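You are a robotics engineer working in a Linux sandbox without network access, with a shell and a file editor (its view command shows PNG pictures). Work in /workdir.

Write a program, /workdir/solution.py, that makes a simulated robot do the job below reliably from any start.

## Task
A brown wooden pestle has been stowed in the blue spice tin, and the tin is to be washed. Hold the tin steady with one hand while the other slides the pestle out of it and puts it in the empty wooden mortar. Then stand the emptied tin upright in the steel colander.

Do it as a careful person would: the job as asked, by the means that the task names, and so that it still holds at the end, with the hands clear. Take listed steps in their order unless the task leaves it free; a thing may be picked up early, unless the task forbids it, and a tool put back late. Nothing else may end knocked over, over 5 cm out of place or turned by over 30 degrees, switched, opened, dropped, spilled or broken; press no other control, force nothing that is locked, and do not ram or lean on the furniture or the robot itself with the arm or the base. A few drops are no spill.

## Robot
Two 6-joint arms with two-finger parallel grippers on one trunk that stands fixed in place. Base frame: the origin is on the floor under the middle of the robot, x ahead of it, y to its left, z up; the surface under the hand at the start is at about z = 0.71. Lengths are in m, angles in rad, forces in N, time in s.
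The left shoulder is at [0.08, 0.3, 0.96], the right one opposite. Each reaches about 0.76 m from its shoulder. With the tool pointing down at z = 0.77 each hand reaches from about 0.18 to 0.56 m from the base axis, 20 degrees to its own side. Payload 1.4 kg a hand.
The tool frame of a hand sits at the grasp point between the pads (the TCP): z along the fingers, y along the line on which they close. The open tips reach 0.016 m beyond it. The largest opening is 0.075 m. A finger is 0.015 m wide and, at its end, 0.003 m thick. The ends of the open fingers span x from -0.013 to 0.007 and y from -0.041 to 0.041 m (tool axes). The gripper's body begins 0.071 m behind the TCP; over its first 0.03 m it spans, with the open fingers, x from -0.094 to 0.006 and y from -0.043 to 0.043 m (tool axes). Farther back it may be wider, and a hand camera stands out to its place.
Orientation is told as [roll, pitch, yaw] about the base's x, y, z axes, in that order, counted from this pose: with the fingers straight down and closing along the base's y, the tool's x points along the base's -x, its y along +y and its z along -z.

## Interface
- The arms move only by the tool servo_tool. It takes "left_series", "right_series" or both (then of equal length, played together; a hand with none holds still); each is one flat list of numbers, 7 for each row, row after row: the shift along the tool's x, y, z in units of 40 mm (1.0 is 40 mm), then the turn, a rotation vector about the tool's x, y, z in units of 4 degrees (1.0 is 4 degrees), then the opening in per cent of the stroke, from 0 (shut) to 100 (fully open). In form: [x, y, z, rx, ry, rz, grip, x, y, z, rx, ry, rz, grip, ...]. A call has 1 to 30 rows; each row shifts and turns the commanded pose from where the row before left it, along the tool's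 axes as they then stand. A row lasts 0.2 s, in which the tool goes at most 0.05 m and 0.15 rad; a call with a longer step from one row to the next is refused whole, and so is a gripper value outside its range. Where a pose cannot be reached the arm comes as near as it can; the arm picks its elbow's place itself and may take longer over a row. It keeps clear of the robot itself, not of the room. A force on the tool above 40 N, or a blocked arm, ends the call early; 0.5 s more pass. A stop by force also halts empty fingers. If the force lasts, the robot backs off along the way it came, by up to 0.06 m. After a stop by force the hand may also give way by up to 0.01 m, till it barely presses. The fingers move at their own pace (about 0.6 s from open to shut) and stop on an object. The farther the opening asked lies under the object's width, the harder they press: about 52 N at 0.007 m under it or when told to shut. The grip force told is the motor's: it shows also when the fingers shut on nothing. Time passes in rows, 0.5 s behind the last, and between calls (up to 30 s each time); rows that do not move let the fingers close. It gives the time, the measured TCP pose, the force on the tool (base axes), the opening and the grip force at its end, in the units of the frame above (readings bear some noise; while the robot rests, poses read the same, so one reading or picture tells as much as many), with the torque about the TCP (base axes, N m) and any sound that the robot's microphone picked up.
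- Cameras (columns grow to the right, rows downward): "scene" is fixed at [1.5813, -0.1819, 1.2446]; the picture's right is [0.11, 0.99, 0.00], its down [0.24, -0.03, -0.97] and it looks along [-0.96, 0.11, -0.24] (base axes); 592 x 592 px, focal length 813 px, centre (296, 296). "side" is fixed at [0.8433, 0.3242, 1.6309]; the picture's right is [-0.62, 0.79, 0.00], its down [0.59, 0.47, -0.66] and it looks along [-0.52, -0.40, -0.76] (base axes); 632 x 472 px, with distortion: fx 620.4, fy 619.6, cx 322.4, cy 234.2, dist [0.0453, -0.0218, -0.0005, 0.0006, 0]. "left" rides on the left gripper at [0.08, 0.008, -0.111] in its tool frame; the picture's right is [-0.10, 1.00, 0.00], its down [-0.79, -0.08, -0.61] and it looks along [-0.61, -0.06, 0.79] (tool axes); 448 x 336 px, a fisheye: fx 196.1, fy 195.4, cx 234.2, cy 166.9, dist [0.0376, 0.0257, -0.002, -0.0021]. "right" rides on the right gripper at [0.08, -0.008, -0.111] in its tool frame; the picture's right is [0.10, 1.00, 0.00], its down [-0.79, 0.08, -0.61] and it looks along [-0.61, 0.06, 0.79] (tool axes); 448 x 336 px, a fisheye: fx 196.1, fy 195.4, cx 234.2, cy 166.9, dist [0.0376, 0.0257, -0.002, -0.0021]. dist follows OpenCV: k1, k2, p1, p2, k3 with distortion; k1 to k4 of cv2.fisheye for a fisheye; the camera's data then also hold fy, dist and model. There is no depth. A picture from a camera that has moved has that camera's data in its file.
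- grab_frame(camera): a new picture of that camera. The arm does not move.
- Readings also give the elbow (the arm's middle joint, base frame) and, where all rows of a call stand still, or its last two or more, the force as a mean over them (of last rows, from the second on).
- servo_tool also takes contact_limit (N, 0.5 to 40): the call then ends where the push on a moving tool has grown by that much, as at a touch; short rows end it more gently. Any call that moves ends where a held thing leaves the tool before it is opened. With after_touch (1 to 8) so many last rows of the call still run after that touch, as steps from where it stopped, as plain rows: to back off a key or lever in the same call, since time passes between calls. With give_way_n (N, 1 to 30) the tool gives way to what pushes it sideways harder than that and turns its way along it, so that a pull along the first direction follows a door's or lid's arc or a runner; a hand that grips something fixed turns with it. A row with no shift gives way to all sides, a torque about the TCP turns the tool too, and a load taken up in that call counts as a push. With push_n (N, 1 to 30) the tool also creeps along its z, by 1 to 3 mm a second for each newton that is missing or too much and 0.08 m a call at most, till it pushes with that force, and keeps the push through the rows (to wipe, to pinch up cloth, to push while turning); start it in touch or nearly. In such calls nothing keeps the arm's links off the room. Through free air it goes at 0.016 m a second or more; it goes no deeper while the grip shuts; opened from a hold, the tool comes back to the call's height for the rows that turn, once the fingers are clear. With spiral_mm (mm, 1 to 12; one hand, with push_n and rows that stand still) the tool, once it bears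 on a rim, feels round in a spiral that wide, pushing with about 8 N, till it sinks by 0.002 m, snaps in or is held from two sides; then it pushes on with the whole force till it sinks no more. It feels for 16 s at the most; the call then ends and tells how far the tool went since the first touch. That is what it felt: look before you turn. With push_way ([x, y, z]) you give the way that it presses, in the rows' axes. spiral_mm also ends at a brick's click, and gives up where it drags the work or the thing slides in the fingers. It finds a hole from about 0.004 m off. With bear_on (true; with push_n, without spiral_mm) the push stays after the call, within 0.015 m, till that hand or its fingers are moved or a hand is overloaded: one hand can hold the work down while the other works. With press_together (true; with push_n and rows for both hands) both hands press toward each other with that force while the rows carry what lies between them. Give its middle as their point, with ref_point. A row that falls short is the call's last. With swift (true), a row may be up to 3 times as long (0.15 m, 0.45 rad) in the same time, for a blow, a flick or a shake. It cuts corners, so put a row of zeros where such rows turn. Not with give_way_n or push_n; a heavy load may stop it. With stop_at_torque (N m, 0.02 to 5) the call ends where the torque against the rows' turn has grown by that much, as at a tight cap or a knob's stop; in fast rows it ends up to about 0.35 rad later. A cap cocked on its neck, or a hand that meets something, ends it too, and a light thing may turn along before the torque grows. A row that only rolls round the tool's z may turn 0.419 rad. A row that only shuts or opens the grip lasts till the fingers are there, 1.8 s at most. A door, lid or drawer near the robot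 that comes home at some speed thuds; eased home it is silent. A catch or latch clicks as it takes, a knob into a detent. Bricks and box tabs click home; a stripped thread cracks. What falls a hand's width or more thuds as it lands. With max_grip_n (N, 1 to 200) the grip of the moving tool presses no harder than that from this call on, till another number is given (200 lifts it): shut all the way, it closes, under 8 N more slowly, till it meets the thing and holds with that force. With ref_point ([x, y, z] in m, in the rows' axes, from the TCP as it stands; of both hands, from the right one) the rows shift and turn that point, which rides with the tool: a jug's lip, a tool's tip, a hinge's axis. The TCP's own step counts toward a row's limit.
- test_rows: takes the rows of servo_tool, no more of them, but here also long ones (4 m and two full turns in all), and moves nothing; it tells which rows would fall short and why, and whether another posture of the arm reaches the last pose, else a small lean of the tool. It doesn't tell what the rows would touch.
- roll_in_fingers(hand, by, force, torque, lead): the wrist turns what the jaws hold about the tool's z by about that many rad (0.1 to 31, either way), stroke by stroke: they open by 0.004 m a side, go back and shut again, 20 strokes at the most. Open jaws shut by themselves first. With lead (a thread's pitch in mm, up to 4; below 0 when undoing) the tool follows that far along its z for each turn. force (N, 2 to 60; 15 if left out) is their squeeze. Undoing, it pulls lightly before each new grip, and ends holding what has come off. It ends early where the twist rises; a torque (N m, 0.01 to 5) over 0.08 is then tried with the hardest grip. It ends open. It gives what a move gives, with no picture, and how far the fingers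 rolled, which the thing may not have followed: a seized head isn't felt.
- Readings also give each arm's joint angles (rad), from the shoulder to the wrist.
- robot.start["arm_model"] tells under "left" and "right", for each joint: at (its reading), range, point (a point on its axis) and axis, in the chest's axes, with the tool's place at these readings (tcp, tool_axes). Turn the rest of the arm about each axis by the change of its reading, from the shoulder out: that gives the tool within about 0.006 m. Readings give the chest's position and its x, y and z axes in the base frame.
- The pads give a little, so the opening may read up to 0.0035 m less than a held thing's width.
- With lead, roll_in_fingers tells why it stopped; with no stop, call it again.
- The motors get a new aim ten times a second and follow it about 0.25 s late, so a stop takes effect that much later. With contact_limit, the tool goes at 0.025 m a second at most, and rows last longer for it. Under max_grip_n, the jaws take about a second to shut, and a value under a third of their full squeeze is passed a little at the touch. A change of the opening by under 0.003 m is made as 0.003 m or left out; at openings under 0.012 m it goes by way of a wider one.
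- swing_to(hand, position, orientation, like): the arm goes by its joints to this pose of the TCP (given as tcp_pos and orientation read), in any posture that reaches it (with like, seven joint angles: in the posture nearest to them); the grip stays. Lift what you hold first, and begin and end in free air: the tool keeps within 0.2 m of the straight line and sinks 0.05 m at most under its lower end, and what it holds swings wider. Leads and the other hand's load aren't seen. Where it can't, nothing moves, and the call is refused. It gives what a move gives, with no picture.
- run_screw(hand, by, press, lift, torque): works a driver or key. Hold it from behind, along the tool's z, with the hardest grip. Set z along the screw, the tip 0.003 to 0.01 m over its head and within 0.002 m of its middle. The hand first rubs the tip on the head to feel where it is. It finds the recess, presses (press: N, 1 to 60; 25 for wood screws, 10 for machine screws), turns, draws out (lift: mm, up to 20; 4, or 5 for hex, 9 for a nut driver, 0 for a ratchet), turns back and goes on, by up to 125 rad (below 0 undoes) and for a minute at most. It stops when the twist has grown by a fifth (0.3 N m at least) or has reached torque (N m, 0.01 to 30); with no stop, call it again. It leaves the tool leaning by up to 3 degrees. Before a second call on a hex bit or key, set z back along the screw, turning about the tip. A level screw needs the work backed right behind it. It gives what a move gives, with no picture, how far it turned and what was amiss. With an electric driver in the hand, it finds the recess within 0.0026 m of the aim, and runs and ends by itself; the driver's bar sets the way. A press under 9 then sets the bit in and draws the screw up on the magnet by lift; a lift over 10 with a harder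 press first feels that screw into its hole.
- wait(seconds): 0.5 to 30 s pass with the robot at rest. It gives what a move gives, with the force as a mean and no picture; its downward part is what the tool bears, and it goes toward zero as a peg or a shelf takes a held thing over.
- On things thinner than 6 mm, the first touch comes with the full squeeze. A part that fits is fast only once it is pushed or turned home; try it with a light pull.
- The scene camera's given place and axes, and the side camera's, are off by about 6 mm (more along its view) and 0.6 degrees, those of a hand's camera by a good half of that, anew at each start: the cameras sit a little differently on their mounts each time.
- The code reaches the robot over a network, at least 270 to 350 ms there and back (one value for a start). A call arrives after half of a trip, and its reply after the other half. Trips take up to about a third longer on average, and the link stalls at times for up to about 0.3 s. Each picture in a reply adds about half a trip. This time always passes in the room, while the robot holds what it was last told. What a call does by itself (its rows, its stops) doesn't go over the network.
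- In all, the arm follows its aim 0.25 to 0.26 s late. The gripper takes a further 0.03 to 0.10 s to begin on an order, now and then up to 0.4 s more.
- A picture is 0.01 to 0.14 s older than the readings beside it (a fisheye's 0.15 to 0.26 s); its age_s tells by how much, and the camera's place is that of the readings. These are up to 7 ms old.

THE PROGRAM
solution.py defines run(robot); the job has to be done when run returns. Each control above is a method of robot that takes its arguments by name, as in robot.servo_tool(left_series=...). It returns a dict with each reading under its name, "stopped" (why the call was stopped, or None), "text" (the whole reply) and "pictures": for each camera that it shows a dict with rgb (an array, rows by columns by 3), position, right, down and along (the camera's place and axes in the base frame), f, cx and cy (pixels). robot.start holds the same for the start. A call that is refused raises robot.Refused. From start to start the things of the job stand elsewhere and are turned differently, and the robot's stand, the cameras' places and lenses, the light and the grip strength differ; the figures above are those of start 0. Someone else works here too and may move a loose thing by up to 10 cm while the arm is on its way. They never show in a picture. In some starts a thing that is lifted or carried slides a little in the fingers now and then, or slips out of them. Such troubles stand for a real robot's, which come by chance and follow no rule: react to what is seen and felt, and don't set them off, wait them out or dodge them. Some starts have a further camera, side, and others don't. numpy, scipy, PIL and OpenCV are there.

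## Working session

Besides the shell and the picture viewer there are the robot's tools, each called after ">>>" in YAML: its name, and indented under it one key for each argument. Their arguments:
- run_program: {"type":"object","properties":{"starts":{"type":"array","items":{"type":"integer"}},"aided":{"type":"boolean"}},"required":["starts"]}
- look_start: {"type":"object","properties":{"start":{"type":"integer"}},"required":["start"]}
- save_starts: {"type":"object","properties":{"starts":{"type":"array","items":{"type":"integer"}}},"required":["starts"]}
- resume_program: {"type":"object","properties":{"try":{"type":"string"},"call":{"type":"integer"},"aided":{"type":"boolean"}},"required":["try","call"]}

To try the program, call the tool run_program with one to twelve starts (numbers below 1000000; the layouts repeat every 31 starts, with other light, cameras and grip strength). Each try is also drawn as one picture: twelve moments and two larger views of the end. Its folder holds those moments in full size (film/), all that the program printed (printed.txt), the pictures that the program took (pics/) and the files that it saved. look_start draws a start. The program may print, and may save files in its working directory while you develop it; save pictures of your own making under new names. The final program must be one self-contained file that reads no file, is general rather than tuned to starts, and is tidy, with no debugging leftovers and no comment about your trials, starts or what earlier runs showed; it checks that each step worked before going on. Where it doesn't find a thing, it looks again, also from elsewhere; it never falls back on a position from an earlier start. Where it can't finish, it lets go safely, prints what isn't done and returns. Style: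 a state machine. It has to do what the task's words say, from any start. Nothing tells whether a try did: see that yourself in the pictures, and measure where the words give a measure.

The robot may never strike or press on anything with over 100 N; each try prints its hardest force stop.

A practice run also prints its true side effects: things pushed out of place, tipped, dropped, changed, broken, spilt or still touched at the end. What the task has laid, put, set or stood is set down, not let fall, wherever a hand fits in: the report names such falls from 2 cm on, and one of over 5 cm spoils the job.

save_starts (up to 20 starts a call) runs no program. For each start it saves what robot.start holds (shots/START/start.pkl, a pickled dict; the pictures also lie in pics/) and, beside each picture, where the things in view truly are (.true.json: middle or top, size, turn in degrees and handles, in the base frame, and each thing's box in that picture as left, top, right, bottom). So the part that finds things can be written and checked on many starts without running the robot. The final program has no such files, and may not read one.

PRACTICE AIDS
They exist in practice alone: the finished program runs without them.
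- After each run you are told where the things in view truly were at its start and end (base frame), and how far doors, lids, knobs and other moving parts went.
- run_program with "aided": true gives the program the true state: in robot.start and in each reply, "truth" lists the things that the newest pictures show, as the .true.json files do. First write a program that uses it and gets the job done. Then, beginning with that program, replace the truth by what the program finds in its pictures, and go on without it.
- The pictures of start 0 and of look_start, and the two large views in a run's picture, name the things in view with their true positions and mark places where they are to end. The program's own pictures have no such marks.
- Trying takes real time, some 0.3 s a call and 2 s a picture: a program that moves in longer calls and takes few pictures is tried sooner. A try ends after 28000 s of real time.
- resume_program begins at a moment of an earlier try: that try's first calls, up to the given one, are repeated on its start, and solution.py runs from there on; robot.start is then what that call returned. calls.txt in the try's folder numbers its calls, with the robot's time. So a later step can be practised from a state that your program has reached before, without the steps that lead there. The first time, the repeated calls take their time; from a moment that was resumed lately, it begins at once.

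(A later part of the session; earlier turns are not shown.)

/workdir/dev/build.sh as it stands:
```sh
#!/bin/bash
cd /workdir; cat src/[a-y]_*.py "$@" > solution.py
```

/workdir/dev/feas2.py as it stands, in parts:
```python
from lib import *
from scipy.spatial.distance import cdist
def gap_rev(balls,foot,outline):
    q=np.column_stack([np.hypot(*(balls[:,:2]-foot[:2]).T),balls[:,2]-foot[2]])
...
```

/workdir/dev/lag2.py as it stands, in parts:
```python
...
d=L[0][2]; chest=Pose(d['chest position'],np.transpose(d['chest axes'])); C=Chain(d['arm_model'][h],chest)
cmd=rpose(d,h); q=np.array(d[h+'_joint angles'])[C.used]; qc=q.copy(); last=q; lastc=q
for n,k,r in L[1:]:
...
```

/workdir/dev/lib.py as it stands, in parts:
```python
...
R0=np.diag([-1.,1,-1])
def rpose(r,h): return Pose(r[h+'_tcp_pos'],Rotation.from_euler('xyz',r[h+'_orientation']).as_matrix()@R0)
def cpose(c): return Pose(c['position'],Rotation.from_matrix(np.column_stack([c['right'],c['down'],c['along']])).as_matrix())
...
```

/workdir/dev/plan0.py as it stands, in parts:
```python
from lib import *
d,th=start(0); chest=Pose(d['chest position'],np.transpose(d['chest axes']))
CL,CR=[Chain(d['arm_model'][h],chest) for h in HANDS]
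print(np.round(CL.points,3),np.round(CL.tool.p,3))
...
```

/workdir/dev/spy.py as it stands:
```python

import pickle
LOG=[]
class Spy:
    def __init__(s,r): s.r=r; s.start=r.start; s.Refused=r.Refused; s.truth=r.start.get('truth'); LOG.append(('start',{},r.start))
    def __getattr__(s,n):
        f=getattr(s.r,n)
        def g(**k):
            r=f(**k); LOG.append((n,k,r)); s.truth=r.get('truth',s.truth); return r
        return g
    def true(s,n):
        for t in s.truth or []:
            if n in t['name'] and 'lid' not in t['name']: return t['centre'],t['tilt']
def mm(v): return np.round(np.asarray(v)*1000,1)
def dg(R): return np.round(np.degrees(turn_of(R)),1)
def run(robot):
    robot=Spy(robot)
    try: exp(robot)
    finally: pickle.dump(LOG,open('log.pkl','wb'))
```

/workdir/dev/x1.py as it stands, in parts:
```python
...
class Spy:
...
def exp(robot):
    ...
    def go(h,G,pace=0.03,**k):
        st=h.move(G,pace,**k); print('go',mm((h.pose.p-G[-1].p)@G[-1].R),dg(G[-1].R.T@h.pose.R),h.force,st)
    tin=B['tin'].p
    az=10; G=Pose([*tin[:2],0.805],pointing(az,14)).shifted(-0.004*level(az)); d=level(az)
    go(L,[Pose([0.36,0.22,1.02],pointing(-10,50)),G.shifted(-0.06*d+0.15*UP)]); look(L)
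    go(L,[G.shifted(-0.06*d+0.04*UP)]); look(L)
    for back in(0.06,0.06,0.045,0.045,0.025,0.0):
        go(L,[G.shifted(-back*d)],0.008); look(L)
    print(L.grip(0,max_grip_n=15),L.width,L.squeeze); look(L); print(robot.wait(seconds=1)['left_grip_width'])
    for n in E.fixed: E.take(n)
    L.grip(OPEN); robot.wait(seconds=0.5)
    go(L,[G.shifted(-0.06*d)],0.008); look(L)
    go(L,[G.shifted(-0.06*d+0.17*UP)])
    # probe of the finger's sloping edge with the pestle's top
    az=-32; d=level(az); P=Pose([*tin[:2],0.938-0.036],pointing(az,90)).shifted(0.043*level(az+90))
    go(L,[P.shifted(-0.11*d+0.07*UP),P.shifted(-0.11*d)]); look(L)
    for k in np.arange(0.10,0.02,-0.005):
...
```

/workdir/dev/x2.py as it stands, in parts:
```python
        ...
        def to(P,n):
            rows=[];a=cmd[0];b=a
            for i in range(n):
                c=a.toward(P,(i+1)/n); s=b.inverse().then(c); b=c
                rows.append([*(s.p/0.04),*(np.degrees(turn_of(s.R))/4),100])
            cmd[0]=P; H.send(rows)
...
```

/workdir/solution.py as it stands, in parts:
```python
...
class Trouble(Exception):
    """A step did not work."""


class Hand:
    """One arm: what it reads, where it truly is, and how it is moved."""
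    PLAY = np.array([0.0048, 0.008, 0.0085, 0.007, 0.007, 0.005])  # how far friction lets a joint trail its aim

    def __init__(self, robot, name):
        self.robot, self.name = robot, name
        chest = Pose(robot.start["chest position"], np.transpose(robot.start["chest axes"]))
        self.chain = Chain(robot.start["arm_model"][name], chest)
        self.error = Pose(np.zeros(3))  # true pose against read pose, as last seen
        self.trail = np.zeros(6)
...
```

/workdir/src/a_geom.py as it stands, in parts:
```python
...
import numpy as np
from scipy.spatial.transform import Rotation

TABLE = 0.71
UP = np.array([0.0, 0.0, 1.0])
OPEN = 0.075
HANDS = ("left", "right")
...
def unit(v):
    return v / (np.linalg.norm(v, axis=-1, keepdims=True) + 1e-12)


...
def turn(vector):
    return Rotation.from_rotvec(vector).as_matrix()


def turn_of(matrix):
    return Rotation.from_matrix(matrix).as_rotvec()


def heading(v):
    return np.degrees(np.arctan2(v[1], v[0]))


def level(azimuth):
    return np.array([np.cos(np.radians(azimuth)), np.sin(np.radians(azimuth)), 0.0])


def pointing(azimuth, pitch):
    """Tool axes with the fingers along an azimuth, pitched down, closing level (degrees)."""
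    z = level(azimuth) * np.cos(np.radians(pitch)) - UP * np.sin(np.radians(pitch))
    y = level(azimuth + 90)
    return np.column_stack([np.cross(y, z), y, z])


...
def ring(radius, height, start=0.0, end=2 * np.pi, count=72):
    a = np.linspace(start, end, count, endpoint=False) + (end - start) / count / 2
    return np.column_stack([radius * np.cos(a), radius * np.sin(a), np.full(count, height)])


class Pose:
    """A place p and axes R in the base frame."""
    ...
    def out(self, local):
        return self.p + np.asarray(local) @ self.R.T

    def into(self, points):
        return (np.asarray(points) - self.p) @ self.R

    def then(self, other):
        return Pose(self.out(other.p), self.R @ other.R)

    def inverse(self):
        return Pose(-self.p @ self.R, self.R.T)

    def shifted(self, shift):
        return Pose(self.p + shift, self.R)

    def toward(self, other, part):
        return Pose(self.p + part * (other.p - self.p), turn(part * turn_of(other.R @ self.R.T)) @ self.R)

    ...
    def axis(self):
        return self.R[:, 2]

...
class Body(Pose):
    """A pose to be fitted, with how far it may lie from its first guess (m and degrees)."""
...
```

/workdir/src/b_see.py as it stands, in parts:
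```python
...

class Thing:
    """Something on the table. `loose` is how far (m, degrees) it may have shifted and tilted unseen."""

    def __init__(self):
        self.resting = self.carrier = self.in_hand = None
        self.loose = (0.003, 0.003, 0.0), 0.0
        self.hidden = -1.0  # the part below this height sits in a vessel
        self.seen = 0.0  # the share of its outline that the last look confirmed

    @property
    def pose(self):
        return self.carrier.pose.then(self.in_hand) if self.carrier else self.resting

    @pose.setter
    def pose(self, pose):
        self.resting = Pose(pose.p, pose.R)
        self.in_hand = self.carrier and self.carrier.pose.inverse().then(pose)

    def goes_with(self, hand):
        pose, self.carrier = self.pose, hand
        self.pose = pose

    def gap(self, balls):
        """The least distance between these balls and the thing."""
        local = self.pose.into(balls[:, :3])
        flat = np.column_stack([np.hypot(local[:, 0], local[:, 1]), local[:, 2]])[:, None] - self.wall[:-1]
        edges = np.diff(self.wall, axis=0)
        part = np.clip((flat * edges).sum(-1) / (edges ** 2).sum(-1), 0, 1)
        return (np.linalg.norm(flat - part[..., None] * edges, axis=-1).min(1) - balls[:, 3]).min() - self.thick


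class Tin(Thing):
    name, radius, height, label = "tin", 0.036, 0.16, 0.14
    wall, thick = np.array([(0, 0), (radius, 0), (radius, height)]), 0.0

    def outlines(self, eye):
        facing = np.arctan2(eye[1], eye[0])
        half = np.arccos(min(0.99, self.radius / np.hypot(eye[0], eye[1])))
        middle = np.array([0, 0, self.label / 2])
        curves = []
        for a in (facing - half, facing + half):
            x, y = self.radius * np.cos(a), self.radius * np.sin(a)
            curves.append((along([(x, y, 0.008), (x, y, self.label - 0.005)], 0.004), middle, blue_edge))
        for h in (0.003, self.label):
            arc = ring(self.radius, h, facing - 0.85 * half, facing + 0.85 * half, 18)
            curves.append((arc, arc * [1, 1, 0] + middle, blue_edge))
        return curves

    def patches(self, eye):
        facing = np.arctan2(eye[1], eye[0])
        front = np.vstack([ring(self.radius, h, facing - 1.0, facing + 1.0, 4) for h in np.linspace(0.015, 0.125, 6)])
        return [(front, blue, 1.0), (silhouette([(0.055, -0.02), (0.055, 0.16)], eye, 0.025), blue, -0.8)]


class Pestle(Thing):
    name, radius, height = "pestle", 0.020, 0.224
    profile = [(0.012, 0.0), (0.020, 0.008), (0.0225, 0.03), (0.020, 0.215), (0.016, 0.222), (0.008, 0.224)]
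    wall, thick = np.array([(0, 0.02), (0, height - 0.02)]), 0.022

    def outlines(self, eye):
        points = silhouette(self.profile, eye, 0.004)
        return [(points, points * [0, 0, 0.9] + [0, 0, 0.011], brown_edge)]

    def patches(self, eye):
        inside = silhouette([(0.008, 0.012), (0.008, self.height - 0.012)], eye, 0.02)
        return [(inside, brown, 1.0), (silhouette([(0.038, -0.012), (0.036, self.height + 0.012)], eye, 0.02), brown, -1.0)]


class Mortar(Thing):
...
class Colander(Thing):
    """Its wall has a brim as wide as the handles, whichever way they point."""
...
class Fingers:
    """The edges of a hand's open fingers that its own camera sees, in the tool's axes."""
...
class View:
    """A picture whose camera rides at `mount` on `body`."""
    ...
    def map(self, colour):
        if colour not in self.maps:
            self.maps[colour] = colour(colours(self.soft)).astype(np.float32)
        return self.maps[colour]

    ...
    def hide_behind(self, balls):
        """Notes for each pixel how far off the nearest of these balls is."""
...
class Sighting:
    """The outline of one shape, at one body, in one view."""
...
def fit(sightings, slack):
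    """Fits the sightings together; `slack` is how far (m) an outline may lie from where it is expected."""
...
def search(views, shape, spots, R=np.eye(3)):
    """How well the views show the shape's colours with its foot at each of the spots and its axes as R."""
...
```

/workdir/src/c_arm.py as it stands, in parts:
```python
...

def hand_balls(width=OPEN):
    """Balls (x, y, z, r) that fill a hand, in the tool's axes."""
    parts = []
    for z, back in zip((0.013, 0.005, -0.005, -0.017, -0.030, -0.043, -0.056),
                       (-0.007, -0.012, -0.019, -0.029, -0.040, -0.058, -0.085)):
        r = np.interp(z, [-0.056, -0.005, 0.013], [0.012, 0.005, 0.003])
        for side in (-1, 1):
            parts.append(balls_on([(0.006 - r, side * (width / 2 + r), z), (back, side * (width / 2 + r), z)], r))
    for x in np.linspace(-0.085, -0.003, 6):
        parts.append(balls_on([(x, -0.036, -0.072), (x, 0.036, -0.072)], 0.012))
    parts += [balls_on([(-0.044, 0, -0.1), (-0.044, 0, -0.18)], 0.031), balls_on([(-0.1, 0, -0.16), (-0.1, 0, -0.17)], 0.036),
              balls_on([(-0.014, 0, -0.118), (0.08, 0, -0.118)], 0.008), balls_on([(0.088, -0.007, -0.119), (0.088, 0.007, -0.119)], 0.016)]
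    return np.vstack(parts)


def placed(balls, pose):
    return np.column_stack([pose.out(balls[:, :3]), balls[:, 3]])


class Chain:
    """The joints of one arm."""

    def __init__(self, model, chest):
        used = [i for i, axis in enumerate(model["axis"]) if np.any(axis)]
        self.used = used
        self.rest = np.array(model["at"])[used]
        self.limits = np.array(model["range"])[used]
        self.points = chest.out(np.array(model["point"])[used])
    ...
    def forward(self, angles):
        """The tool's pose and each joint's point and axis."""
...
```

```bash
cd /workdir; cat > src/d_hand.py <<'E'


# ---------------------------------------------------------------- moving

class Trouble(Exception):
    """A step did not work."""


def row(step, opening):
    return [*(step.p / 0.04), *(np.degrees(turn_of(step.R)) / 4), 100 * opening / OPEN]


def span(a, b):
    """How far two poses lie apart (m), a turn counting as a way."""
    return max(np.linalg.norm(b.p - a.p), 0.28 * np.linalg.norm(turn_of(b.R @ a.R.T)))


class Hand:
    """One arm: what it reads, where it truly is, and how it is moved."""
    PLAY = np.array([0.004, 0.012, 0.0045, 0.0045, 0.005, 0.0045])  # how far friction lets a joint trail its aim

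    def __init__(self, robot, name):
        self.robot, self.name = robot, name
        chest = Pose(robot.start["chest position"], np.transpose(robot.start["chest axes"]))
        self.chain = Chain(robot.start["arm_model"][name], chest)
        side = 1 if name == "left" else -1
        self.park = Pose(chest.out([0.30, side * 0.32, 0.09]), pointing(-side * 15, 65))
        self.error = Pose(np.zeros(3))  # the true pose against the read one, as last seen
        self.seen_at = None
        self.trail = np.zeros(6)
        self.opening = OPEN
        self.holds = self.mount = None
        self.read(robot.start)

    def read(self, reply):
        name = self.name
        axes = Rotation.from_euler("xyz", reply[name + "_orientation"]).as_matrix() @ np.diag([-1.0, 1.0, -1.0])
        self.reading = Pose(reply[name + "_tcp_pos"], axes)
        self.angles = np.array(reply[name + "_joint angles"])[self.chain.used]
        self.width = reply[name + "_grip_width"]
        self.shape = hand_balls(self.width)

    def true(self, reading):
        return Pose(reading.p + self.error.p, self.error.R @ reading.R)

    @property
    def pose(self):
        return self.true(self.reading)

    @pose.setter
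    def pose(self, seen):
        self.error = Pose(seen.p - self.reading.p, seen.R @ self.reading.R.T)
        self.seen_at = self.angles

    def body(self):
        """The pose for a fit: the more the joints have turned since the last look, the less sure it is."""
        change = 1.0 if self.seen_at is None else min(1.0, 2 * abs(self.angles - self.seen_at).max())
        return Body(self.pose, 0.002 + 0.005 * change, 0.5 + 1.5 * change)

    def solve(self, pose, near=None, margin=1.0):
        return self.chain.solve(Pose(pose.p - self.error.p, self.error.R.T @ pose.R), near, margin)

    def balls(self, angles=None):
        pose = self.pose if angles is None else self.true(self.chain.forward(angles)[0])
        return np.vstack([self.chain.balls(self.angles if angles is None else angles), placed(self.shape, pose)])

    def send(self, rows, **options):
        reply = self.robot.servo_tool(**{self.name + "_series": [float(v) for r in rows for v in r]}, **options)
        self.read(reply)
        return reply["stopped"]

    def grip(self, opening, **options):
        self.opening = opening
        self.send([row(Pose(np.zeros(3)), opening)] * 3, **options)

    def line(self, goals, pace):
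        """Joint angles along straight lines through the goals, `pace` (m) apart."""
        path, last = [self.angles], self.pose
        for goal in goals:
            count = int(span(last, goal) / pace) + 1
            for i in range(count):
                path.append(self.solve(last.toward(goal, (i + 1) / count), path[-1], margin=0.0))
                if path[-1] is None:
                    raise Trouble(f"the {self.name} hand cannot reach {np.round(goal.p, 2)}")
            last = goal
        return path[1:]

    def sweep(self, postures, pace):
        """Joint angles that turn evenly from posture to posture, the tool going about `pace` (m) at a time."""
        path = [self.angles]
        for angles in postures:
            fine = [self.chain.forward(a)[0] for a in np.linspace(path[-1], angles, 6)]
            count = int(5 * max(span(a, b) for a, b in zip(fine, fine[1:])) / pace) + 1
            path += list(np.linspace(path[-1], angles, count + 1)[1:])
        return path[1:]

    def follow(self, path, **options):
        """Runs along the joint angles, leading each joint by as much as it trails. Returns why it stopped, or None."""
        moved, trail, rows = self.angles, self.trail, []
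        aim = self.chain.forward(moved + trail)[0]
        for angles, after in zip(path, [*path[1:], path[-1]]):
            going = abs(after - moved) > 0.003
            trail = np.where(going, np.sign(after - moved) * self.PLAY, trail)
            moved = np.where(going, angles, moved)
            last, aim = aim, self.chain.forward(moved + trail)[0]
            poses = [last.toward(aim, part) for part in np.linspace(0, 1, int(span(last, aim) / 0.04) + 2)]
            rows += [row(a.inverse().then(b), self.opening) for a, b in zip(poses, poses[1:])]
        stopped = None
        while rows and not stopped:
            stopped, rows = self.send(rows[:30], **options), rows[30:]
        self.trail = trail * (not stopped)
        return stopped
E
cat > src/e_world.py <<'E'


# ---------------------------------------------------------------- the scene

def camera_pose(picture):
    axes = np.column_stack([picture["right"], picture["down"], picture["along"]])
    return Pose(picture["position"], Rotation.from_matrix(axes).as_matrix())


def grid(middle, reach, step=0.01):
    x, y = np.meshgrid(*(np.arange(-int(r / step), int(r / step) + 1) * step for r in np.broadcast_to(reach, 2)))
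    return middle + np.column_stack([x.ravel(), y.ravel(), np.zeros(x.size)])


class Scene:
    """Where the things and the hands are, as the cameras show it."""
    WHOLE_TABLE = grid(np.array([0.57, 0.0, TABLE]), (0.33, 0.6))

    def __init__(self, robot, hands):
        self.robot, self.hands = robot, hands
        self.tin, self.pestle, self.mortar, self.colander = self.things = Tin(), Pestle(), Mortar(), Colander()
        pictures = robot.start["pictures"]
        self.fixed = {name: Body(camera_pose(pictures[name]), 0.006, 0.5) for name in pictures if name not in HANDS}
        for hand in hands:
            self.learn_mount(hand, pictures[hand.name])

    @staticmethod
    def learn_mount(hand, picture):
        """Finds where the hand's camera sits from where it sees the open fingers."""
        origin = Pose(np.zeros(3))
        hand.mount = Body(hand.reading.inverse().then(camera_pose(picture)), 0.003, 0.4)
        fit([Sighting(View(picture, hand.mount, origin), Fingers(), Body(origin, 0, 0))], 0.006)

    def views(self, hands):
        """New pictures from the fixed cameras and from those of these hands."""
        cameras = [(name, body, Pose(np.zeros(3))) for name, body in self.fixed.items()]
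        cameras += [(hand.name, hand.body(), hand.mount) for hand in hands]
        robot = np.vstack([hand.balls() for hand in self.hands])
        views = {}
        for name, body, mount in cameras:
            views[name] = View(self.robot.grab_frame(camera=name)["pictures"][name], body, mount)
            views[name].hide_behind(robot)
        return views

    def refine(self, views):
        """Fits the things and the hands to the views."""
        sightings = {}
        for thing in self.things:
            if thing.pose:
                body = Body(thing.pose, *thing.loose)
                sightings[thing] = [Sighting(view, thing, body) for view in views.values()]
        fit(sum(sightings.values(), []), 0.015)
        for hand in self.hands:
            if hand.name in views:
                hand.pose = views[hand.name].body
        for thing, its in sightings.items():
            thing.pose = its[0].body
            thing.seen = sum(s.support for s in its) / (sum(s.count for s in its) + 20)

    def track(self, thing, views):
        """Follows a standing thing that has been shifted, with whatever is in it."""
        spots = grid(thing.pose.p, 0.13)
        scores = search(views.values(), thing, spots)
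        shift = spots[scores.argmax()] - thing.pose.p
        near = np.linalg.norm(spots - thing.pose.p, axis=1) < 0.012
        if scores.max() > max(0.25, scores[near].max() + 0.08):
            for each in self.things:
                if thing in (each, each.vessel):
                    each.pose = each.pose.shifted(shift)

    def look(self, *hands):
        views = self.views(hands)
        for thing in (self.tin, self.mortar, self.colander):
            if not (thing.holder or thing.vessel) and thing.pose.tilt < 10:
                self.track(thing, views)
        self.refine(views)

    def survey(self):
        """Looks for the vessels all over the table. Returns the names of those that are not found."""
        views = self.views(self.hands)
        for thing in (self.tin, self.mortar, self.colander):
            scores = search(views.values(), thing, self.WHOLE_TABLE)
            thing.stand(Pose(self.WHOLE_TABLE[scores.argmax()]), loose=0.03)
        self.pestle.stand(self.tin.pose.shifted(0.004 * UP), self.tin)
        self.refine(views)
        self.fixed = {name: Body(body, 0.0005, 0.03) for name, body in self.fixed.items()}
        for thing in (self.tin, self.mortar, self.colander):
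            thing.stand(thing.pose)
        return [thing.name for thing in self.things if thing.seen < 0.15]

    def room(self, balls, ignoring=()):
        """The least distance between these balls and the table or a thing that is not carried."""
        gaps = [thing.gap(balls) for thing in self.things if thing.pose and not thing.carried and thing not in ignoring]
        return min((balls[:, 2] - balls[:, 3]).min() - TABLE, *gaps)
E
python3 - <<'E'
s=open('/workdir/src/b_see.py').read()
a=s.index('class Thing:'); b=s.index('    def gap(self')
s=s[:a]+'''class Thing:
    """Something that stands on the table, sits in a vessel or is carried."""

    def __init__(self):
        self.resting = self.vessel = self.holder = self.in_hand = None
        self.loose = 0.0, 0.0  # how far (m, degrees) it may have shifted and turned between two looks
        self.hidden = -1.0  # the part below this height is out of sight
        self.seen = 0.0  # the share of its outline that the last look confirmed

    @property
    def carried(self):
        return self.in_hand is not None

    @property
    def pose(self):
        return self.holder.pose.then(self.in_hand) if self.carried else self.resting

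    @pose.setter
    def pose(self, pose):
        self.resting = Pose(pose.p, pose.R)
        if self.carried:
            self.in_hand = self.holder.pose.inverse().then(pose)

    def stand(self, pose, vessel=None, loose=0.003):
        """Notes that the thing rests, on the table or in a vessel."""
        self.in_hand, self.vessel, self.pose = None, vessel, pose
        self.loose = ((0.006, 0.006, 0.002), 4.0) if vessel else ((loose, loose, 0.0), 0.0)
        self.hidden = (vessel.pose.p[2] + vessel.height - pose.p[2]) / pose.axis[2] + 0.003 if vessel else -1.0

    def lift(self):
        """Notes that the thing goes with the hand that holds it from now on."""
        self.in_hand = self.holder.pose.inverse().then(self.pose)
        self.loose, self.hidden = (0.008, 4.0), -1.0

    def balls(self):
        return np.vstack([np.column_stack([ring(self.radius, h, count=10), np.full(10, 0.003)])
                          for h in np.linspace(0, self.height, 8)])

    def hand_for(self, foot, azimuth, lean=np.zeros(3)):
        """The carrying hand's pose that has the foot there, the hand heading along the azimuth, and the top
        leaning toward the level vector `lean` by that vector's length (degrees)."""
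        tool = self.in_hand.inverse()
        spin = turn(UP * np.radians(azimuth + 90 - heading(tool.R[:, 1])))
        return Pose(foot, turn(np.radians(np.cross(UP, lean))) @ spin).then(tool)

'''+s[b:]
open('/workdir/src/b_see.py','w').write(s)
s=open('/workdir/src/a_geom.py').read()
s=s.replace("from scipy.spatial.transform","from scipy.spatial.distance import cdist\nfrom scipy.spatial.transform")
open('/workdir/src/a_geom.py','w').write(s)
s=open('/workdir/src/c_arm.py').read()
s=s.replace('''class Chain:''','''def apart(these, those):
    return (cdist(these[:, :3], those[:, :3]) - these[:, 3:] - those[:, 3]).min()


class Chain:''')
open('/workdir/src/c_arm.py','w').write(s)
E
cat > src/f_plan.py <<'E'


# ---------------------------------------------------------------- planning

class Grip:
    """A way to take a thing: at a height along it, the fingers heading and pitched so (degrees)."""
    STANDOFF = 0.05

    def __init__(self, hand, thing, height, azimuth, pitch):
        self.hand, self.thing, self.height, self.azimuth, self.pitch = hand, thing, height, azimuth, pitch
        self.score = 0.0

    def pose(self, back=0.0, rise=0.0):
        R = pointing(self.azimuth, self.pitch)
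        return Pose(self.thing.pose.out([0, 0, self.height]) - (back + 0.004) * R[:, 2] + rise * UP, R)

    def check(self, scene):
        """Whether the hand reaches it. Notes the room that the hand has on its way in."""
        hand = self.hand
        self.angles = hand.solve(self.pose())
        if self.angles is None or hand.solve(self.pose(self.STANDOFF), self.angles) is None:
            return False
        shape = hand_balls(self.thing.opening)
        way = [placed(shape, self.pose(back)) for back in (0.0, self.STANDOFF)]
        self.balls = np.vstack([hand.chain.balls(self.angles), *way])
        above = [placed(shape, self.pose(self.STANDOFF, rise)) for rise in (0.03, 0.06)]
        self.room = scene.room(np.vstack([self.balls, *above]), ignoring=(self.thing, self.thing.vessel, scene.pestle))
        return self.room > 0.002


def draw_way(pestle, tin, tool, lean):
    """The poses of a hand, sitting at `tool` on the pestle, that slide it out of the tin. As less and less
    of it is inside, its top may lean toward the hand, by `lean` degrees in the end."""
    start, poses = pestle.pose, []
    back = np.cross(UP, start.R @ tool.R[:, 1])
    upright = turn(np.cross(start.axis, UP)) @ start.R
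    for part in np.linspace(0.2, 1, 9):
        foot = tin.pose.out([0, 0, part * (tin.height + 0.035)])
        inside = max(1e-3, tin.height - (foot[2] - tin.pose.p[2]))
        tilt = min(np.radians(lean) * part, np.arctan(0.009 / inside))
        poses.append(Pose(foot - back * inside * np.tan(tilt) / 2, turn(tilt * np.cross(UP, back)) @ upright).then(tool))
    return poses


def reaches(hand, poses, angles=None, margin=1.0):
    for pose in poses:
        angles = hand.solve(pose, angles, margin)
        if angles is None:
            return False
    return True


class Planner:
    """Chooses grips, places and ways that are in reach and keep clear of everything."""
    AMPLE = 0.025

    def __init__(self, robot, scene):
        self.robot, self.scene = robot, scene
        self.left, self.right = scene.hands

    def other(self, hand):
        return self.right if hand is self.left else self.left

    def allowed(self, *grips):
        """Whether the robot lets its hands come this close to each other."""
        series = {}
        for grip in grips:
            poses = [grip.hand.pose, grip.pose(0.1, 0.1), grip.pose(0.05), grip.pose(-0.006)]
            series[grip.hand.name + "_series"] = [float(v) for a, b in zip(poses, poses[1:]) for v in row(a.inverse().then(b), OPEN)]
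        return "would meet" not in self.robot.test_rows(**series)["text"]

    def holds(self):
        """Ways to hold the tin from the side, low enough to leave the pestle free."""
        tin, found = self.scene.tin, []
        for azimuth in range(-70, 41, 5):
            for height in (0.09, 0.1, 0.115, 0.13):
                grip = Grip(self.left, tin, height, azimuth, 14)
                if grip.check(self.scene):
                    found.append(grip)
        return found

    def pulls(self):
        """Ways to take the pestle's top from which it can be drawn out."""
        scene, found = self.scene, []
        for azimuth in range(0, 101, 10):
            for pitch in (25, 30, 35, 40, 45):
                for below in (0.032, 0.026, 0.02):
                    grip = Grip(self.right, scene.pestle, scene.pestle.height - below, azimuth, pitch)
                    if grip.check(scene) and self.draw(scene.pestle.pose.inverse().then(grip.pose()), grip.angles, 1.0):
                        grip.score = 0.3 * below
                        found.append(grip)
        return found

    def draw(self, tool, angles, margin):
        for lean in (0, 10, 20, 30):
            way = draw_way(self.scene.pestle, self.scene.tin, tool, lean)
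            if reaches(self.right, way[::-4], angles, margin):
                return way
        return None

    def hold(self):
        """The hold on the tin that leaves the most room to both hands."""
        pulls, pairs = self.pulls(), []
        for hold in self.holds():
            near = hold.balls[np.linalg.norm(hold.balls[:, :3] - hold.pose().p, axis=1) < 0.3]
            rooms = [min(hold.room, pull.room, apart(near, pull.balls), self.AMPLE) + pull.score for pull in pulls]
            pairs += [(rooms[i] + 0.1 * min(hold.room, 0.04), hold, pulls[i]) for i in np.argsort(rooms)[::-1][:3]]
        for _, hold, pull in sorted(pairs, key=lambda pair: -pair[0])[:40]:
            if apart(hold.balls, pull.balls) > 0.003 and self.allowed(hold, pull):
                return hold
        raise Trouble("the two hands cannot both get at the tin and the pestle")

    def pull(self):
        """The best grip on the pestle beside the hand that holds the tin."""
        holder = self.left.balls()
        pulls = [(min(pull.room, apart(holder, pull.balls), self.AMPLE), pull) for pull in self.pulls()]
        for room, pull in sorted(pulls, key=lambda pair: -pair[0] - pair[1].score)[:40]:
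            if room > 0.002 and self.allowed(pull):
                return pull
        raise Trouble("the right hand cannot get at the pestle")

    def best_place(self, thing, options, rise):
        """Of the options (foot, azimuth, lean, score) for a carried thing, the best that the hand can come down to."""
        hand, best = thing.holder, (-1.0, None)
        other = self.other(hand).balls()
        for foot, azimuth, lean, score in options:
            pose = thing.hand_for(foot, azimuth, lean)
            angles = hand.solve(pose)
            if angles is not None and reaches(hand, [pose.shifted(rise * UP), pose.shifted(-0.03 * pose.axis + 0.03 * UP)], angles):
                balls = hand.balls(angles)
                room = min(self.scene.room(balls), apart(balls, other) - 0.03)
                if room > 0.003:
                    best = max(best, (min(room, 0.04) + score, (azimuth, lean)), key=lambda pair: pair[0])
        return best[1]

    def carry_grips(self):
        """Ways to take the standing tin that are high and steep enough for the colander, the best first."""
        scene, hand, found = self.scene, self.left, []
        floor = scene.colander.pose.out([0, 0, scene.colander.floor])
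        for azimuth in range(-70, 41, 10):
            for pitch, height in ((45, 0.125), (40, 0.128), (35, 0.133), (30, 0.14)):
                grip = Grip(hand, scene.tin, height, azimuth, pitch)
                if grip.check(scene):
                    there = [Pose(floor + height * UP, pointing(a, pitch)) for a in range(-40, 41, 20)]
                    if any(reaches(hand, [pose, pose.shifted(0.125 * UP)]) for pose in there):
                        grip.score = min(grip.room, 0.03) + 0.001 * pitch - 1e-4 * abs(azimuth - heading(hand.pose.axis))
                        found.append(grip)
        return sorted(found, key=lambda grip: -grip.score)

    def route(self, hand, goal):
        """Joint angles on a way to the goal that keeps well clear of everything, but for its two ends."""
        start = hand.pose
        load = hand.holds.balls() if hand.holds and hand.holds.carried else None
        other = self.other(hand).balls()

        def room(angles):
            balls = hand.balls(angles)
            if load is not None:
                balls = np.vstack([balls, placed(load, hand.true(hand.chain.forward(angles)[0]).then(hand.holds.in_hand))])
            return min(self.scene.room(balls), apart(balls, other) - 0.01)

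        def raised(pose, height):
            return pose.shifted(max(0.0, height - pose.p[2]) * UP)

        def eased(pose, height):
            """Raised with the wrist staying back and low, for where the arm is nearly stretched."""
            back = np.cross(UP, pose.R[:, 1])
            return Pose(raised(pose, height).p + 0.04 * back, turn(0.25 * np.cross(UP, back)) @ pose.R)

        last = hand.solve(goal, margin=0.3)
        if last is None:
            raise Trouble(f"the {hand.name} hand cannot reach {np.round(goal.p, 2)}")
        ways, best = [[]], (-1.0, None)
        for height in (0.94, 1.0, 1.06, 1.12):
            for first in (raised(start, height), eased(start, height)):
                ways += [[first], [first, raised(goal, height)], [first, hand.park]]
            ways += [[raised(goal, height)], [hand.park, raised(goal, height)]]
        ends = [(start.p, room(hand.angles)), (goal.p, room(last))]
        for way in ways:
            postures = [hand.solve(pose, margin=0.3) for pose in way]
            if any(angles is None for angles in postures):
                continue
            path = hand.sweep([*postures, last], 0.02 if hand.holds else 0.03)
            spare = 0.0
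            for angles in path:
                at = hand.true(hand.chain.forward(angles)[0]).p
                needed = min(0.035, *(gap - 0.002 + 0.25 * np.linalg.norm(at - end) for end, gap in ends))
                spare = min(spare, room(angles) - needed)
                if spare < best[0]:
                    break
            if spare == 0.0:
                return path
            best = max(best, (spare, path), key=lambda pair: pair[0])
        if best[0] < -0.02:
            raise Trouble(f"the {hand.name} hand has no free way to {np.round(goal.p, 2)}")
        return best[1]
E
cat > src/g_job.py <<'E'


# ---------------------------------------------------------------- the job

class Job:
    """The state machine: each state does one step, checks it and returns the next state."""

    def __init__(self, robot):
        self.robot = robot
        self.left, self.right = hands = [Hand(robot, name) for name in HANDS]
        self.scene = Scene(robot, hands)
        self.plan = Planner(robot, self.scene)
        self.tin, self.pestle, self.mortar, self.colander = self.scene.things

    # ---- moves that the states share

    def run_along(self, hand, path):
        stopped = hand.follow(path)
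        if hand.holds and hand.width < 1.6 * hand.holds.radius:
            raise Trouble(f"the {hand.holds.name} slipped out of the {hand.name} hand")
        if stopped:
            raise Trouble(f"the {hand.name} hand was stopped: {stopped}")

    def travel(self, hand, goal):
        self.run_along(hand, self.plan.route(hand, goal))

    def move(self, hand, *goals, pace=0.01):
        self.run_along(hand, hand.line(goals, pace))

    def take(self, grip, perch):
        """Comes down from `perch` (m) above the grip, closing in on the thing by sight, and grips it."""
        hand, thing = grip.hand, grip.thing
        planned = thing.pose.p
        hand.grip(thing.opening)
        self.travel(hand, grip.pose(grip.STANDOFF, perch))
        steps = [(grip.STANDOFF, rise) for rise in (0.06, 0.0) if rise < perch] + [(0.026, 0.0), (0.0, 0.0)]
        for back, rise in steps:
            self.scene.look(hand)
            if np.linalg.norm(thing.pose.p - planned) > 0.02 or thing.seen < 0.2:
                raise Trouble(f"the {thing.name} is not where it was")
            self.move(hand, grip.pose(back, rise))
        for _ in range(3):
            self.scene.look(hand)
            if (abs(hand.pose.into(grip.pose().p)) < [0.005, 0.003, 0.004]).all():
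                break
            self.move(hand, grip.pose())
        hand.grip(0.0, max_grip_n=thing.squeeze)
        if abs(hand.width - 2 * thing.radius) > 0.007:
            raise Trouble(f"the {hand.name} hand missed the {thing.name}")
        hand.holds, thing.holder = thing, hand
        self.scene.look(hand)

    def lower(self, thing, place, vessel, rise):
        """Lowers a carried thing by sight until it touches, and lets go. place() gives the hand's pose there."""
        hand = thing.holder
        for height in (rise, 0.06, 0.018):
            self.scene.look(hand)
            off = place().p - hand.pose.p
            if np.hypot(off[0], off[1]) > 0.03:
                raise Trouble(f"the place for the {thing.name} is not where it was")
            self.move(hand, place().shifted(height * UP))
        self.scene.look(hand)
        for _ in range(4):
            hand.follow(hand.line([place().shifted(-0.012 * UP)], 0.004), contact_limit=5)
            if hand.pose.p[2] < place().p[2] + 0.008:
                break
        thing.stand(thing.pose, vessel)
        self.let_go(hand)

    def let_go(self, hand):
        hand.grip(OPEN)
        hand.holds.holder = hand.holds = None

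    # ---- states

    def survey(self):
        missing = self.scene.survey()
        if missing:
            raise Trouble("not found: " + ", ".join(missing))
        return self.hold_tin

    def hold_tin(self):
        self.take(self.plan.hold(), 0.13)
        return self.grip_pestle

    def grip_pestle(self):
        self.take(self.plan.pull(), 0.04)
        return self.draw_pestle

    def draw_pestle(self):
        self.pestle.lift()
        way = self.plan.draw(self.pestle.in_hand.inverse(), self.right.angles, 0.3)
        if way is None:
            raise Trouble("the right hand cannot draw the pestle out")
        self.move(self.right, *way, pace=0.012)
        self.pestle.vessel = None
        self.scene.look(self.right)
        return self.place_pestle

    def place_pestle(self):
        pestle, mortar, hand, rise = self.pestle, self.mortar, self.right, 0.115

        def foot(lean):
            return mortar.pose.out([0, 0, mortar.floor + 0.004]) - 0.02 * unit(lean)

        options = [(foot(level(azimuth + 180 + side)), azimuth, 35 * level(azimuth + 180 + side), -1e-4 * abs(side))
                   for azimuth in range(-40, 91, 10) for side in (0, -30, 30, -60, 60, -90, 90)
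                   if level(azimuth + 180 + side)[0] < 0.1]
        choice = self.plan.best_place(pestle, options, rise)
        if choice is None:
            raise Trouble("the right hand cannot reach into the mortar")

        def place():
            return pestle.hand_for(foot(choice[1]), *choice)

        self.travel(hand, place().shifted(rise * UP))
        self.lower(pestle, place, mortar, rise)
        self.move(hand, hand.pose.shifted(-0.03 * hand.pose.axis + 0.03 * UP), hand.pose.shifted(-0.03 * hand.pose.axis + 0.08 * UP))
        self.travel(hand, hand.park)
        self.scene.look(hand)
        return self.regrip_tin

    def regrip_tin(self):
        hand = self.left
        grips = self.plan.carry_grips()
        if not grips:
            raise Trouble("the left hand cannot take the tin from above")
        self.let_go(hand)
        self.move(hand, hand.pose.shifted(-0.05 * hand.pose.axis))
        self.take(grips[0], 0.02)
        return self.place_tin

    def place_tin(self):
        tin, colander, hand, rise = self.tin, self.colander, self.left, 0.125
        tin.lift()
        self.move(hand, hand.pose.shifted(0.02 * UP))

        def foot():
            return colander.pose.out([0, 0, colander.floor])

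        straight = heading(foot() - hand.chain.points[0])
        choice = self.plan.best_place(tin, [(foot(), a, np.zeros(3), -1e-4 * abs(a - straight)) for a in range(-60, 61, 10)], rise)
        if choice is None:
            raise Trouble("the left hand cannot reach into the colander")

        def place():
            return tin.hand_for(foot(), *choice)

        self.travel(hand, place().shifted(rise * UP))
        self.lower(tin, place, colander, rise)
        self.move(hand, hand.pose.shifted(-0.06 * hand.pose.axis))
        self.travel(hand, hand.park)
        self.scene.look(hand)
        return None

    def work(self):
        state = self.survey
        while state:
            state = state()
E
python3 - <<'E'
s=open('/workdir/src/b_see.py').read()
s=s.replace('''    name, radius, height, label = "tin", 0.036, 0.16, 0.14
''','''    name, radius, height, label = "tin", 0.036, 0.16, 0.14
    opening, squeeze = OPEN, 25
''').replace('''"pestle", 0.020, 0.224
''','''"pestle", 0.020, 0.224
    opening, squeeze = 0.065, 200
''')
open('/workdir/src/b_see.py','w').write(s)
s=open('/workdir/src/c_arm.py').read()
s=s.replace("def hand_balls(width=OPEN):","@cache\ndef hand_balls(width):")
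open('/workdir/src/c_arm.py','w').write(s)
s=open('/workdir/src/a_geom.py').read()
s="from functools import cache\n\n"+s
open('/workdir/src/a_geom.py','w').write(s)
E
cat > dev/hook.py <<'E'

import time,traceback
NAMES={'tin':'anise tin','pestle':'wooden pestle','mortar':'wooden mortar','colander':'colander'}
SPY=[None]; SNAP=[]
def _truth(t):
    for x in SPY[0].truth or []:
        if x['name']==NAMES[t.name]: return x
_refine=Scene.refine
def refine(self,views):
    SNAP.append(dict(n=len(LOG),cams=list(views),things={t.name:(t.pose and (t.pose.p,t.pose.R),t.loose,t.hidden) for t in self.things},
        bodies={n:(v.body.p,v.body.R,v.body.spread,v.mount.p,v.mount.R) for n,v in views.items()},balls=np.vstack([h.balls() for h in self.hands])))
    _refine(self,views); out=[]
    SNAP[-1]['after']=dict(things={t.name:t.pose and (t.pose.p,t.pose.R) for t in self.things},bodies={n:(v.body.p,v.body.R) for n,v in views.items()})
    for t in self.things:
        if not t.pose: continue
        x=_truth(t); c=t.pose.out([0,0,t.height/2])
        s='%s %.2f'%(t.name[:3],t.seen)
        if x: s+=' e%s'%(np.round(1000*(c-x['centre'])).astype(int).tolist())+(' t%.0f/%d'%(t.pose.tilt,x['tilt']) if t.name in('tin','pestle') else '')
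        else: s+=' %s t%.0f'%(np.round(1000*c).astype(int).tolist(),t.pose.tilt)
        if t.carried: s+=' ih%s'%np.round(1000*t.in_hand.into(np.zeros(3))).astype(int).tolist()
        out.append(s)
    print('  #%d look'%(len(LOG)-1),' | '.join(out),*['%s%s%s'%(h.name[0],np.round(1000*h.error.p).astype(int).tolist(),dg(h.error.R).tolist()) for h in self.hands if h.name in views])
Scene.refine=refine
_follow=Hand.follow
def follow(self,path,**o):
    st=_follow(self,path,**o); G=self.true(self.chain.forward(path[-1])[0]); r=LOG[-1][2]
    print('  #%d %s n%d at'%(len(LOG)-1,self.name[0],len(path)),np.round(self.pose.p,3),'miss',mm(G.into(self.pose.p)),dg(G.R.T@self.pose.R),'F',r[self.name+'_wrist_force'],'w',self.width,st or '')
    return st
Hand.follow=follow
_take=Job.take
def take(self,g,*a,**k):
    print(' take',g.thing.name,g.hand.name,'h',round(g.height,3),'az',g.azimuth,'pitch',g.pitch,'room',mm(g.room)); _take(self,g,*a,**k); print(' took',g.hand.width,LOG[-4][2].get(g.hand.name+'_grasp_force'))
Job.take=take
_bp=Planner.best_place
def bp(self,*a,**k):
    r=_bp(self,*a,**k); print(' place',r); return r
Planner.best_place=bp
for _n in [n for n in vars(Job) if n in('survey','hold_tin','grip_pestle','draw_pestle','place_pestle','regrip_tin','take_tin','place_tin','bring_tin','recover','finish','fetch_pestle','give_up','assess','raise_tin')]:
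    def _w(n,f):
        def g(self):
            print('STATE',n,'#%d'%(len(LOG)-1),'cpu %.0f'%time.process_time()); return f(self)
        g.__name__=n; setattr(Job,n,g)
    _w(_n,getattr(Job,_n))
def run(robot):
    robot=Spy(robot); SPY[0]=robot
    try: Job(robot).work()
    except Exception: traceback.print_exc(file=sys.stdout)
    finally: pickle.dump(LOG,open('log.pkl','wb')); pickle.dump(SNAP,open('snap.pkl','wb'))
import sys
E
cat > dev/plan1.py <<'E'
from lib import *
class Fake:
    def __init__(s,d): s.start=d
    def grab_frame(s,camera): return s.start
    def test_rows(s,**k): return {'text':'every row'}
for s in map(int,sys.argv[1:]):
    d,th=start(s); J=Job(Fake(d)); t=time.time(); miss=J.scene.survey(); t1=time.time()
    try:
        g=J.plan.hold(); t2=time.time(); path=J.plan.route(J.left,g.pose(0.05,0.13)); t3=time.time()
        J.left.angles=g.angles; J.left.reading=J.left.chain.forward(g.angles)[0]; J.left.shape=hand_balls(0.07)
        p=J.plan.pull(); cg=J.plan.carry_grips()
        print(s,miss,[round(x.seen,2) for x in J.scene.things],'hold',g.azimuth,g.height,round(g.room*1000),'pull',p.azimuth,p.pitch,round(0.224-p.height,3),round(1000*apart(J.left.balls(),p.balls)),'route',len(path),
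          'carry',[(c.azimuth,c.pitch,round(1000*c.room)) for c in cg[:1]],'t %.1f %.1f %.1f'%(t1-t,t2-t1,t3-t2),flush=True)
    except Trouble as e: print(s,e)
E
cd dev; nproc; seq 0 30 | xargs -P 8 -n 4 python3 plan1.py | sort -n
```

```text
2
0 [] [np.float32(0.46), np.float32(0.72), np.float32(0.65), np.float32(0.65)] hold 20 0.09 18 pull 60 40 0.02 12 route 24 carry [(20, 45, 44)] t 9.5 20.7 1.2
1 [] [np.float32(0.62), np.float32(0.73), np.float32(0.67), np.float32(0.58)] hold 5 0.09 18 pull 40 35 0.02 13 route 22 carry [(-10, 40, 47)] t 9.5 12.5 0.9
2 [] [np.float32(0.66), np.float32(0.61), np.float32(0.67), np.float32(0.77)] hold 25 0.09 18 pull 60 35 0.02 12 route 18 carry [(0, 45, 114)] t 9.4 33.0 0.1
3 [] [np.float32(0.52), np.float32(0.78), np.float32(0.66), np.float32(0.78)] hold 0 0.09 18 pull 30 40 0.02 12 route 22 carry [(-10, 35, 35)] t 7.9 14.9 0.8
4 [] [np.float32(0.53), np.float32(0.78), np.float32(0.78), np.float32(0.74)] hold 25 0.09 18 pull 60 35 0.02 13 route 22 carry [(20, 45, 50)] t 9.7 25.8 1.5
5 [] [np.float32(0.51), np.float32(0.8), np.float32(0.58), np.float32(0.61)] hold 20 0.09 18 pull 50 40 0.02 13 route 22 carry [(0, 45, 63)] t 9.2 21.8 1.3
6 [] [np.float32(0.63), np.float32(0.64), np.float32(0.76), np.float32(0.77)] hold 0 0.09 18 pull 30 40 0.02 13 route 18 carry [(0, 45, 45)] t 9.8 30.1 0.1
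7 [] [np.float32(0.58), np.float32(0.76), np.float32(0.73), np.float32(0.6)] hold 15 0.09 18 pull 50 35 0.02 12 route 22 carry [(-10, 45, 112)] t 6.8 18.6 0.4
8 [] [np.float32(0.6), np.float32(0.6), np.float32(0.68), np.float32(0.72)] hold 0 0.09 7 pull 30 45 0.026 11 route 24 carry [(-20, 30, 11)] t 8.7 14.4 2.4
9 [] [np.float32(0.59), np.float32(0.81), np.float32(0.62), np.float32(0.65)] hold -5 0.09 18 pull 30 35 0.02 13 route 21 carry [(-10, 35, 61)] t 9.2 13.0 1.2
10 [] [np.float32(0.47), np.float32(0.67), np.float32(0.6), np.float32(0.7)] hold 0 0.09 11 pull 30 40 0.02 12 route 17 carry [(0, 45, 32)] t 9.6 25.2 0.1
11 [] [np.float32(0.51), np.float32(0.73), np.float32(0.74), np.float32(0.75)] hold 25 0.09 16 pull 70 40 0.02 12 route 19 carry [(20, 45, 22)] t 7.5 17.9 0.2
12 [] [np.float32(0.47), np.float32(0.79), np.float32(0.72), np.float32(0.69)] hold 15 0.09 18 pull 50 35 0.02 14 route 21 carry [(10, 45, 114)] t 8.8 33.2 1.3
13 [] [np.float32(0.44), np.float32(0.72), np.float32(0.62), np.float32(0.61)] hold 15 0.09 18 pull 50 35 0.02 13 route 21 carry [(10, 45, 73)] t 9.0 27.3 1.1
14 [] [np.float32(0.52), np.float32(0.66), np.float32(0.6), np.float32(0.59)] hold 15 0.09 18 pull 50 35 0.02 14 route 21 carry [(10, 45, 36)] t 8.8 26.9 1.1
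15 [] [np.float32(0.5), np.float32(0.69), np.float32(0.69), np.float32(0.52)] hold 15 0.09 18 pull 50 35 0.02 13 route 17 carry [(20, 45, 28)] t 5.9 13.3 0.0
16 the two hands cannot both get at the tin and the pestle
17 [] [np.float32(0.33), np.float32(0.76), np.float32(0.72), np.float32(0.61)] hold 5 0.09 18 pull 40 35 0.02 13 route 20 carry [(0, 45, 71)] t 8.3 31.8 1.1
18 [] [np.float32(0.51), np.float32(0.72), np.float32(0.67), np.float32(0.64)] hold 0 0.09 18 pull 30 40 0.02 13 route 22 carry [(0, 45, 114)] t 9.3 37.3 1.0
19 [] [np.float32(0.36), np.float32(0.72), np.float32(0.53), np.float32(0.59)] hold 0 0.09 18 pull 30 40 0.02 13 route 20 carry [(0, 45, 34)] t 8.1 19.8 0.6
20 [] [np.float32(0.59), np.float32(0.69), np.float32(0.79), np.float32(0.56)] hold -5 0.09 18 pull 30 35 0.02 13 route 21 carry [(-10, 45, 106)] t 9.4 33.1 1.3
21 [] [np.float32(0.6), np.float32(0.7), np.float32(0.59), np.float32(0.67)] hold -15 0.09 18 pull 20 35 0.02 12 route 25 carry [] t 8.4 15.3 1.3
22 [] [np.float32(0.58), np.float32(0.82), np.float32(0.71), np.float32(0.54)] hold -10 0.09 18 pull 20 40 0.02 13 route 24 carry [(-20, 30, 91)] t 9.2 22.3 1.1
23 [] [np.float32(0.51), np.float32(0.74), np.float32(0.81), np.float32(0.58)] hold 25 0.09 18 pull 60 35 0.02 13 route 23 carry [(10, 45, 35)] t 8.6 17.1 0.7
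24 [] [np.float32(0.63), np.float32(0.69), np.float32(0.72), np.float32(0.67)] hold 25 0.09 18 pull 60 35 0.02 13 route 22 carry [(10, 45, 104)] t 8.7 30.3 1.3
25 [] [np.float32(0.56), np.float32(0.72), np.float32(0.72), np.float32(0.64)] hold -25 0.09 18 pull 10 35 0.02 13 route 18 carry [(-20, 45, 114)] t 8.6 42.1 1.1
26 [] [np.float32(0.59), np.float32(0.75), np.float32(0.69), np.float32(0.63)] hold 0 0.09 18 pull 30 40 0.02 13 route 23 carry [(-10, 45, 81)] t 7.8 24.1 1.0
27 [] [np.float32(0.64), np.float32(0.71), np.float32(0.7), np.float32(0.8)] hold -15 0.09 18 pull 20 35 0.02 12 route 21 carry [(-20, 45, 81)] t 5.5 11.8 0.3
28 [] [np.float32(0.6), np.float32(0.77), np.float32(0.53), np.float32(0.62)] hold 15 0.09 18 pull 50 35 0.02 11 route 19 carry [(-30, 45, 30)] t 9.2 23.3 0.1
29 [] [np.float32(0.52), np.float32(0.74), np.float32(0.58), np.float32(0.62)] hold 5 0.09 15 pull 40 35 0.02 13 route 24 carry [(-30, 45, 32)] t 9.0 25.1 1.4
30 [] [np.float32(0.52), np.float32(0.73), np.float32(0.56), np.float32(0.58)] hold -30 0.09 18 pull 0 40 0.02 14 route 20 carry [(-30, 45, 59)] t 9.2 30.1 0.9
```

```bash
cd /workdir/dev; cat > x3.py <<'E'
def exp(robot):
    J=Job(robot); J.scene.survey(); P=J.plan
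    for la in(-15,10):
        h=Grip(J.left,J.tin,0.09,la,14); h.check(J.scene)
        for below in (0.02,0.032):
          for pitch in(20,25,30,35,40,45,50):
            s=''
            for d in range(20,111,10):
                p=Grip(J.right,J.pestle,0.224-below,la+d,pitch)
                if not p.check(J.scene): s+='     - '; continue
                s+=' %s%4.0f'%('ok' if P.allowed(h,p) else 'NO',1000*apart(h.balls,p.balls))
            print(la,below,pitch,s)
    print(LOG[-1][2]['text'])
E
./build.sh dev/spy.py dev/x3.py
```

```text
(no output)
```

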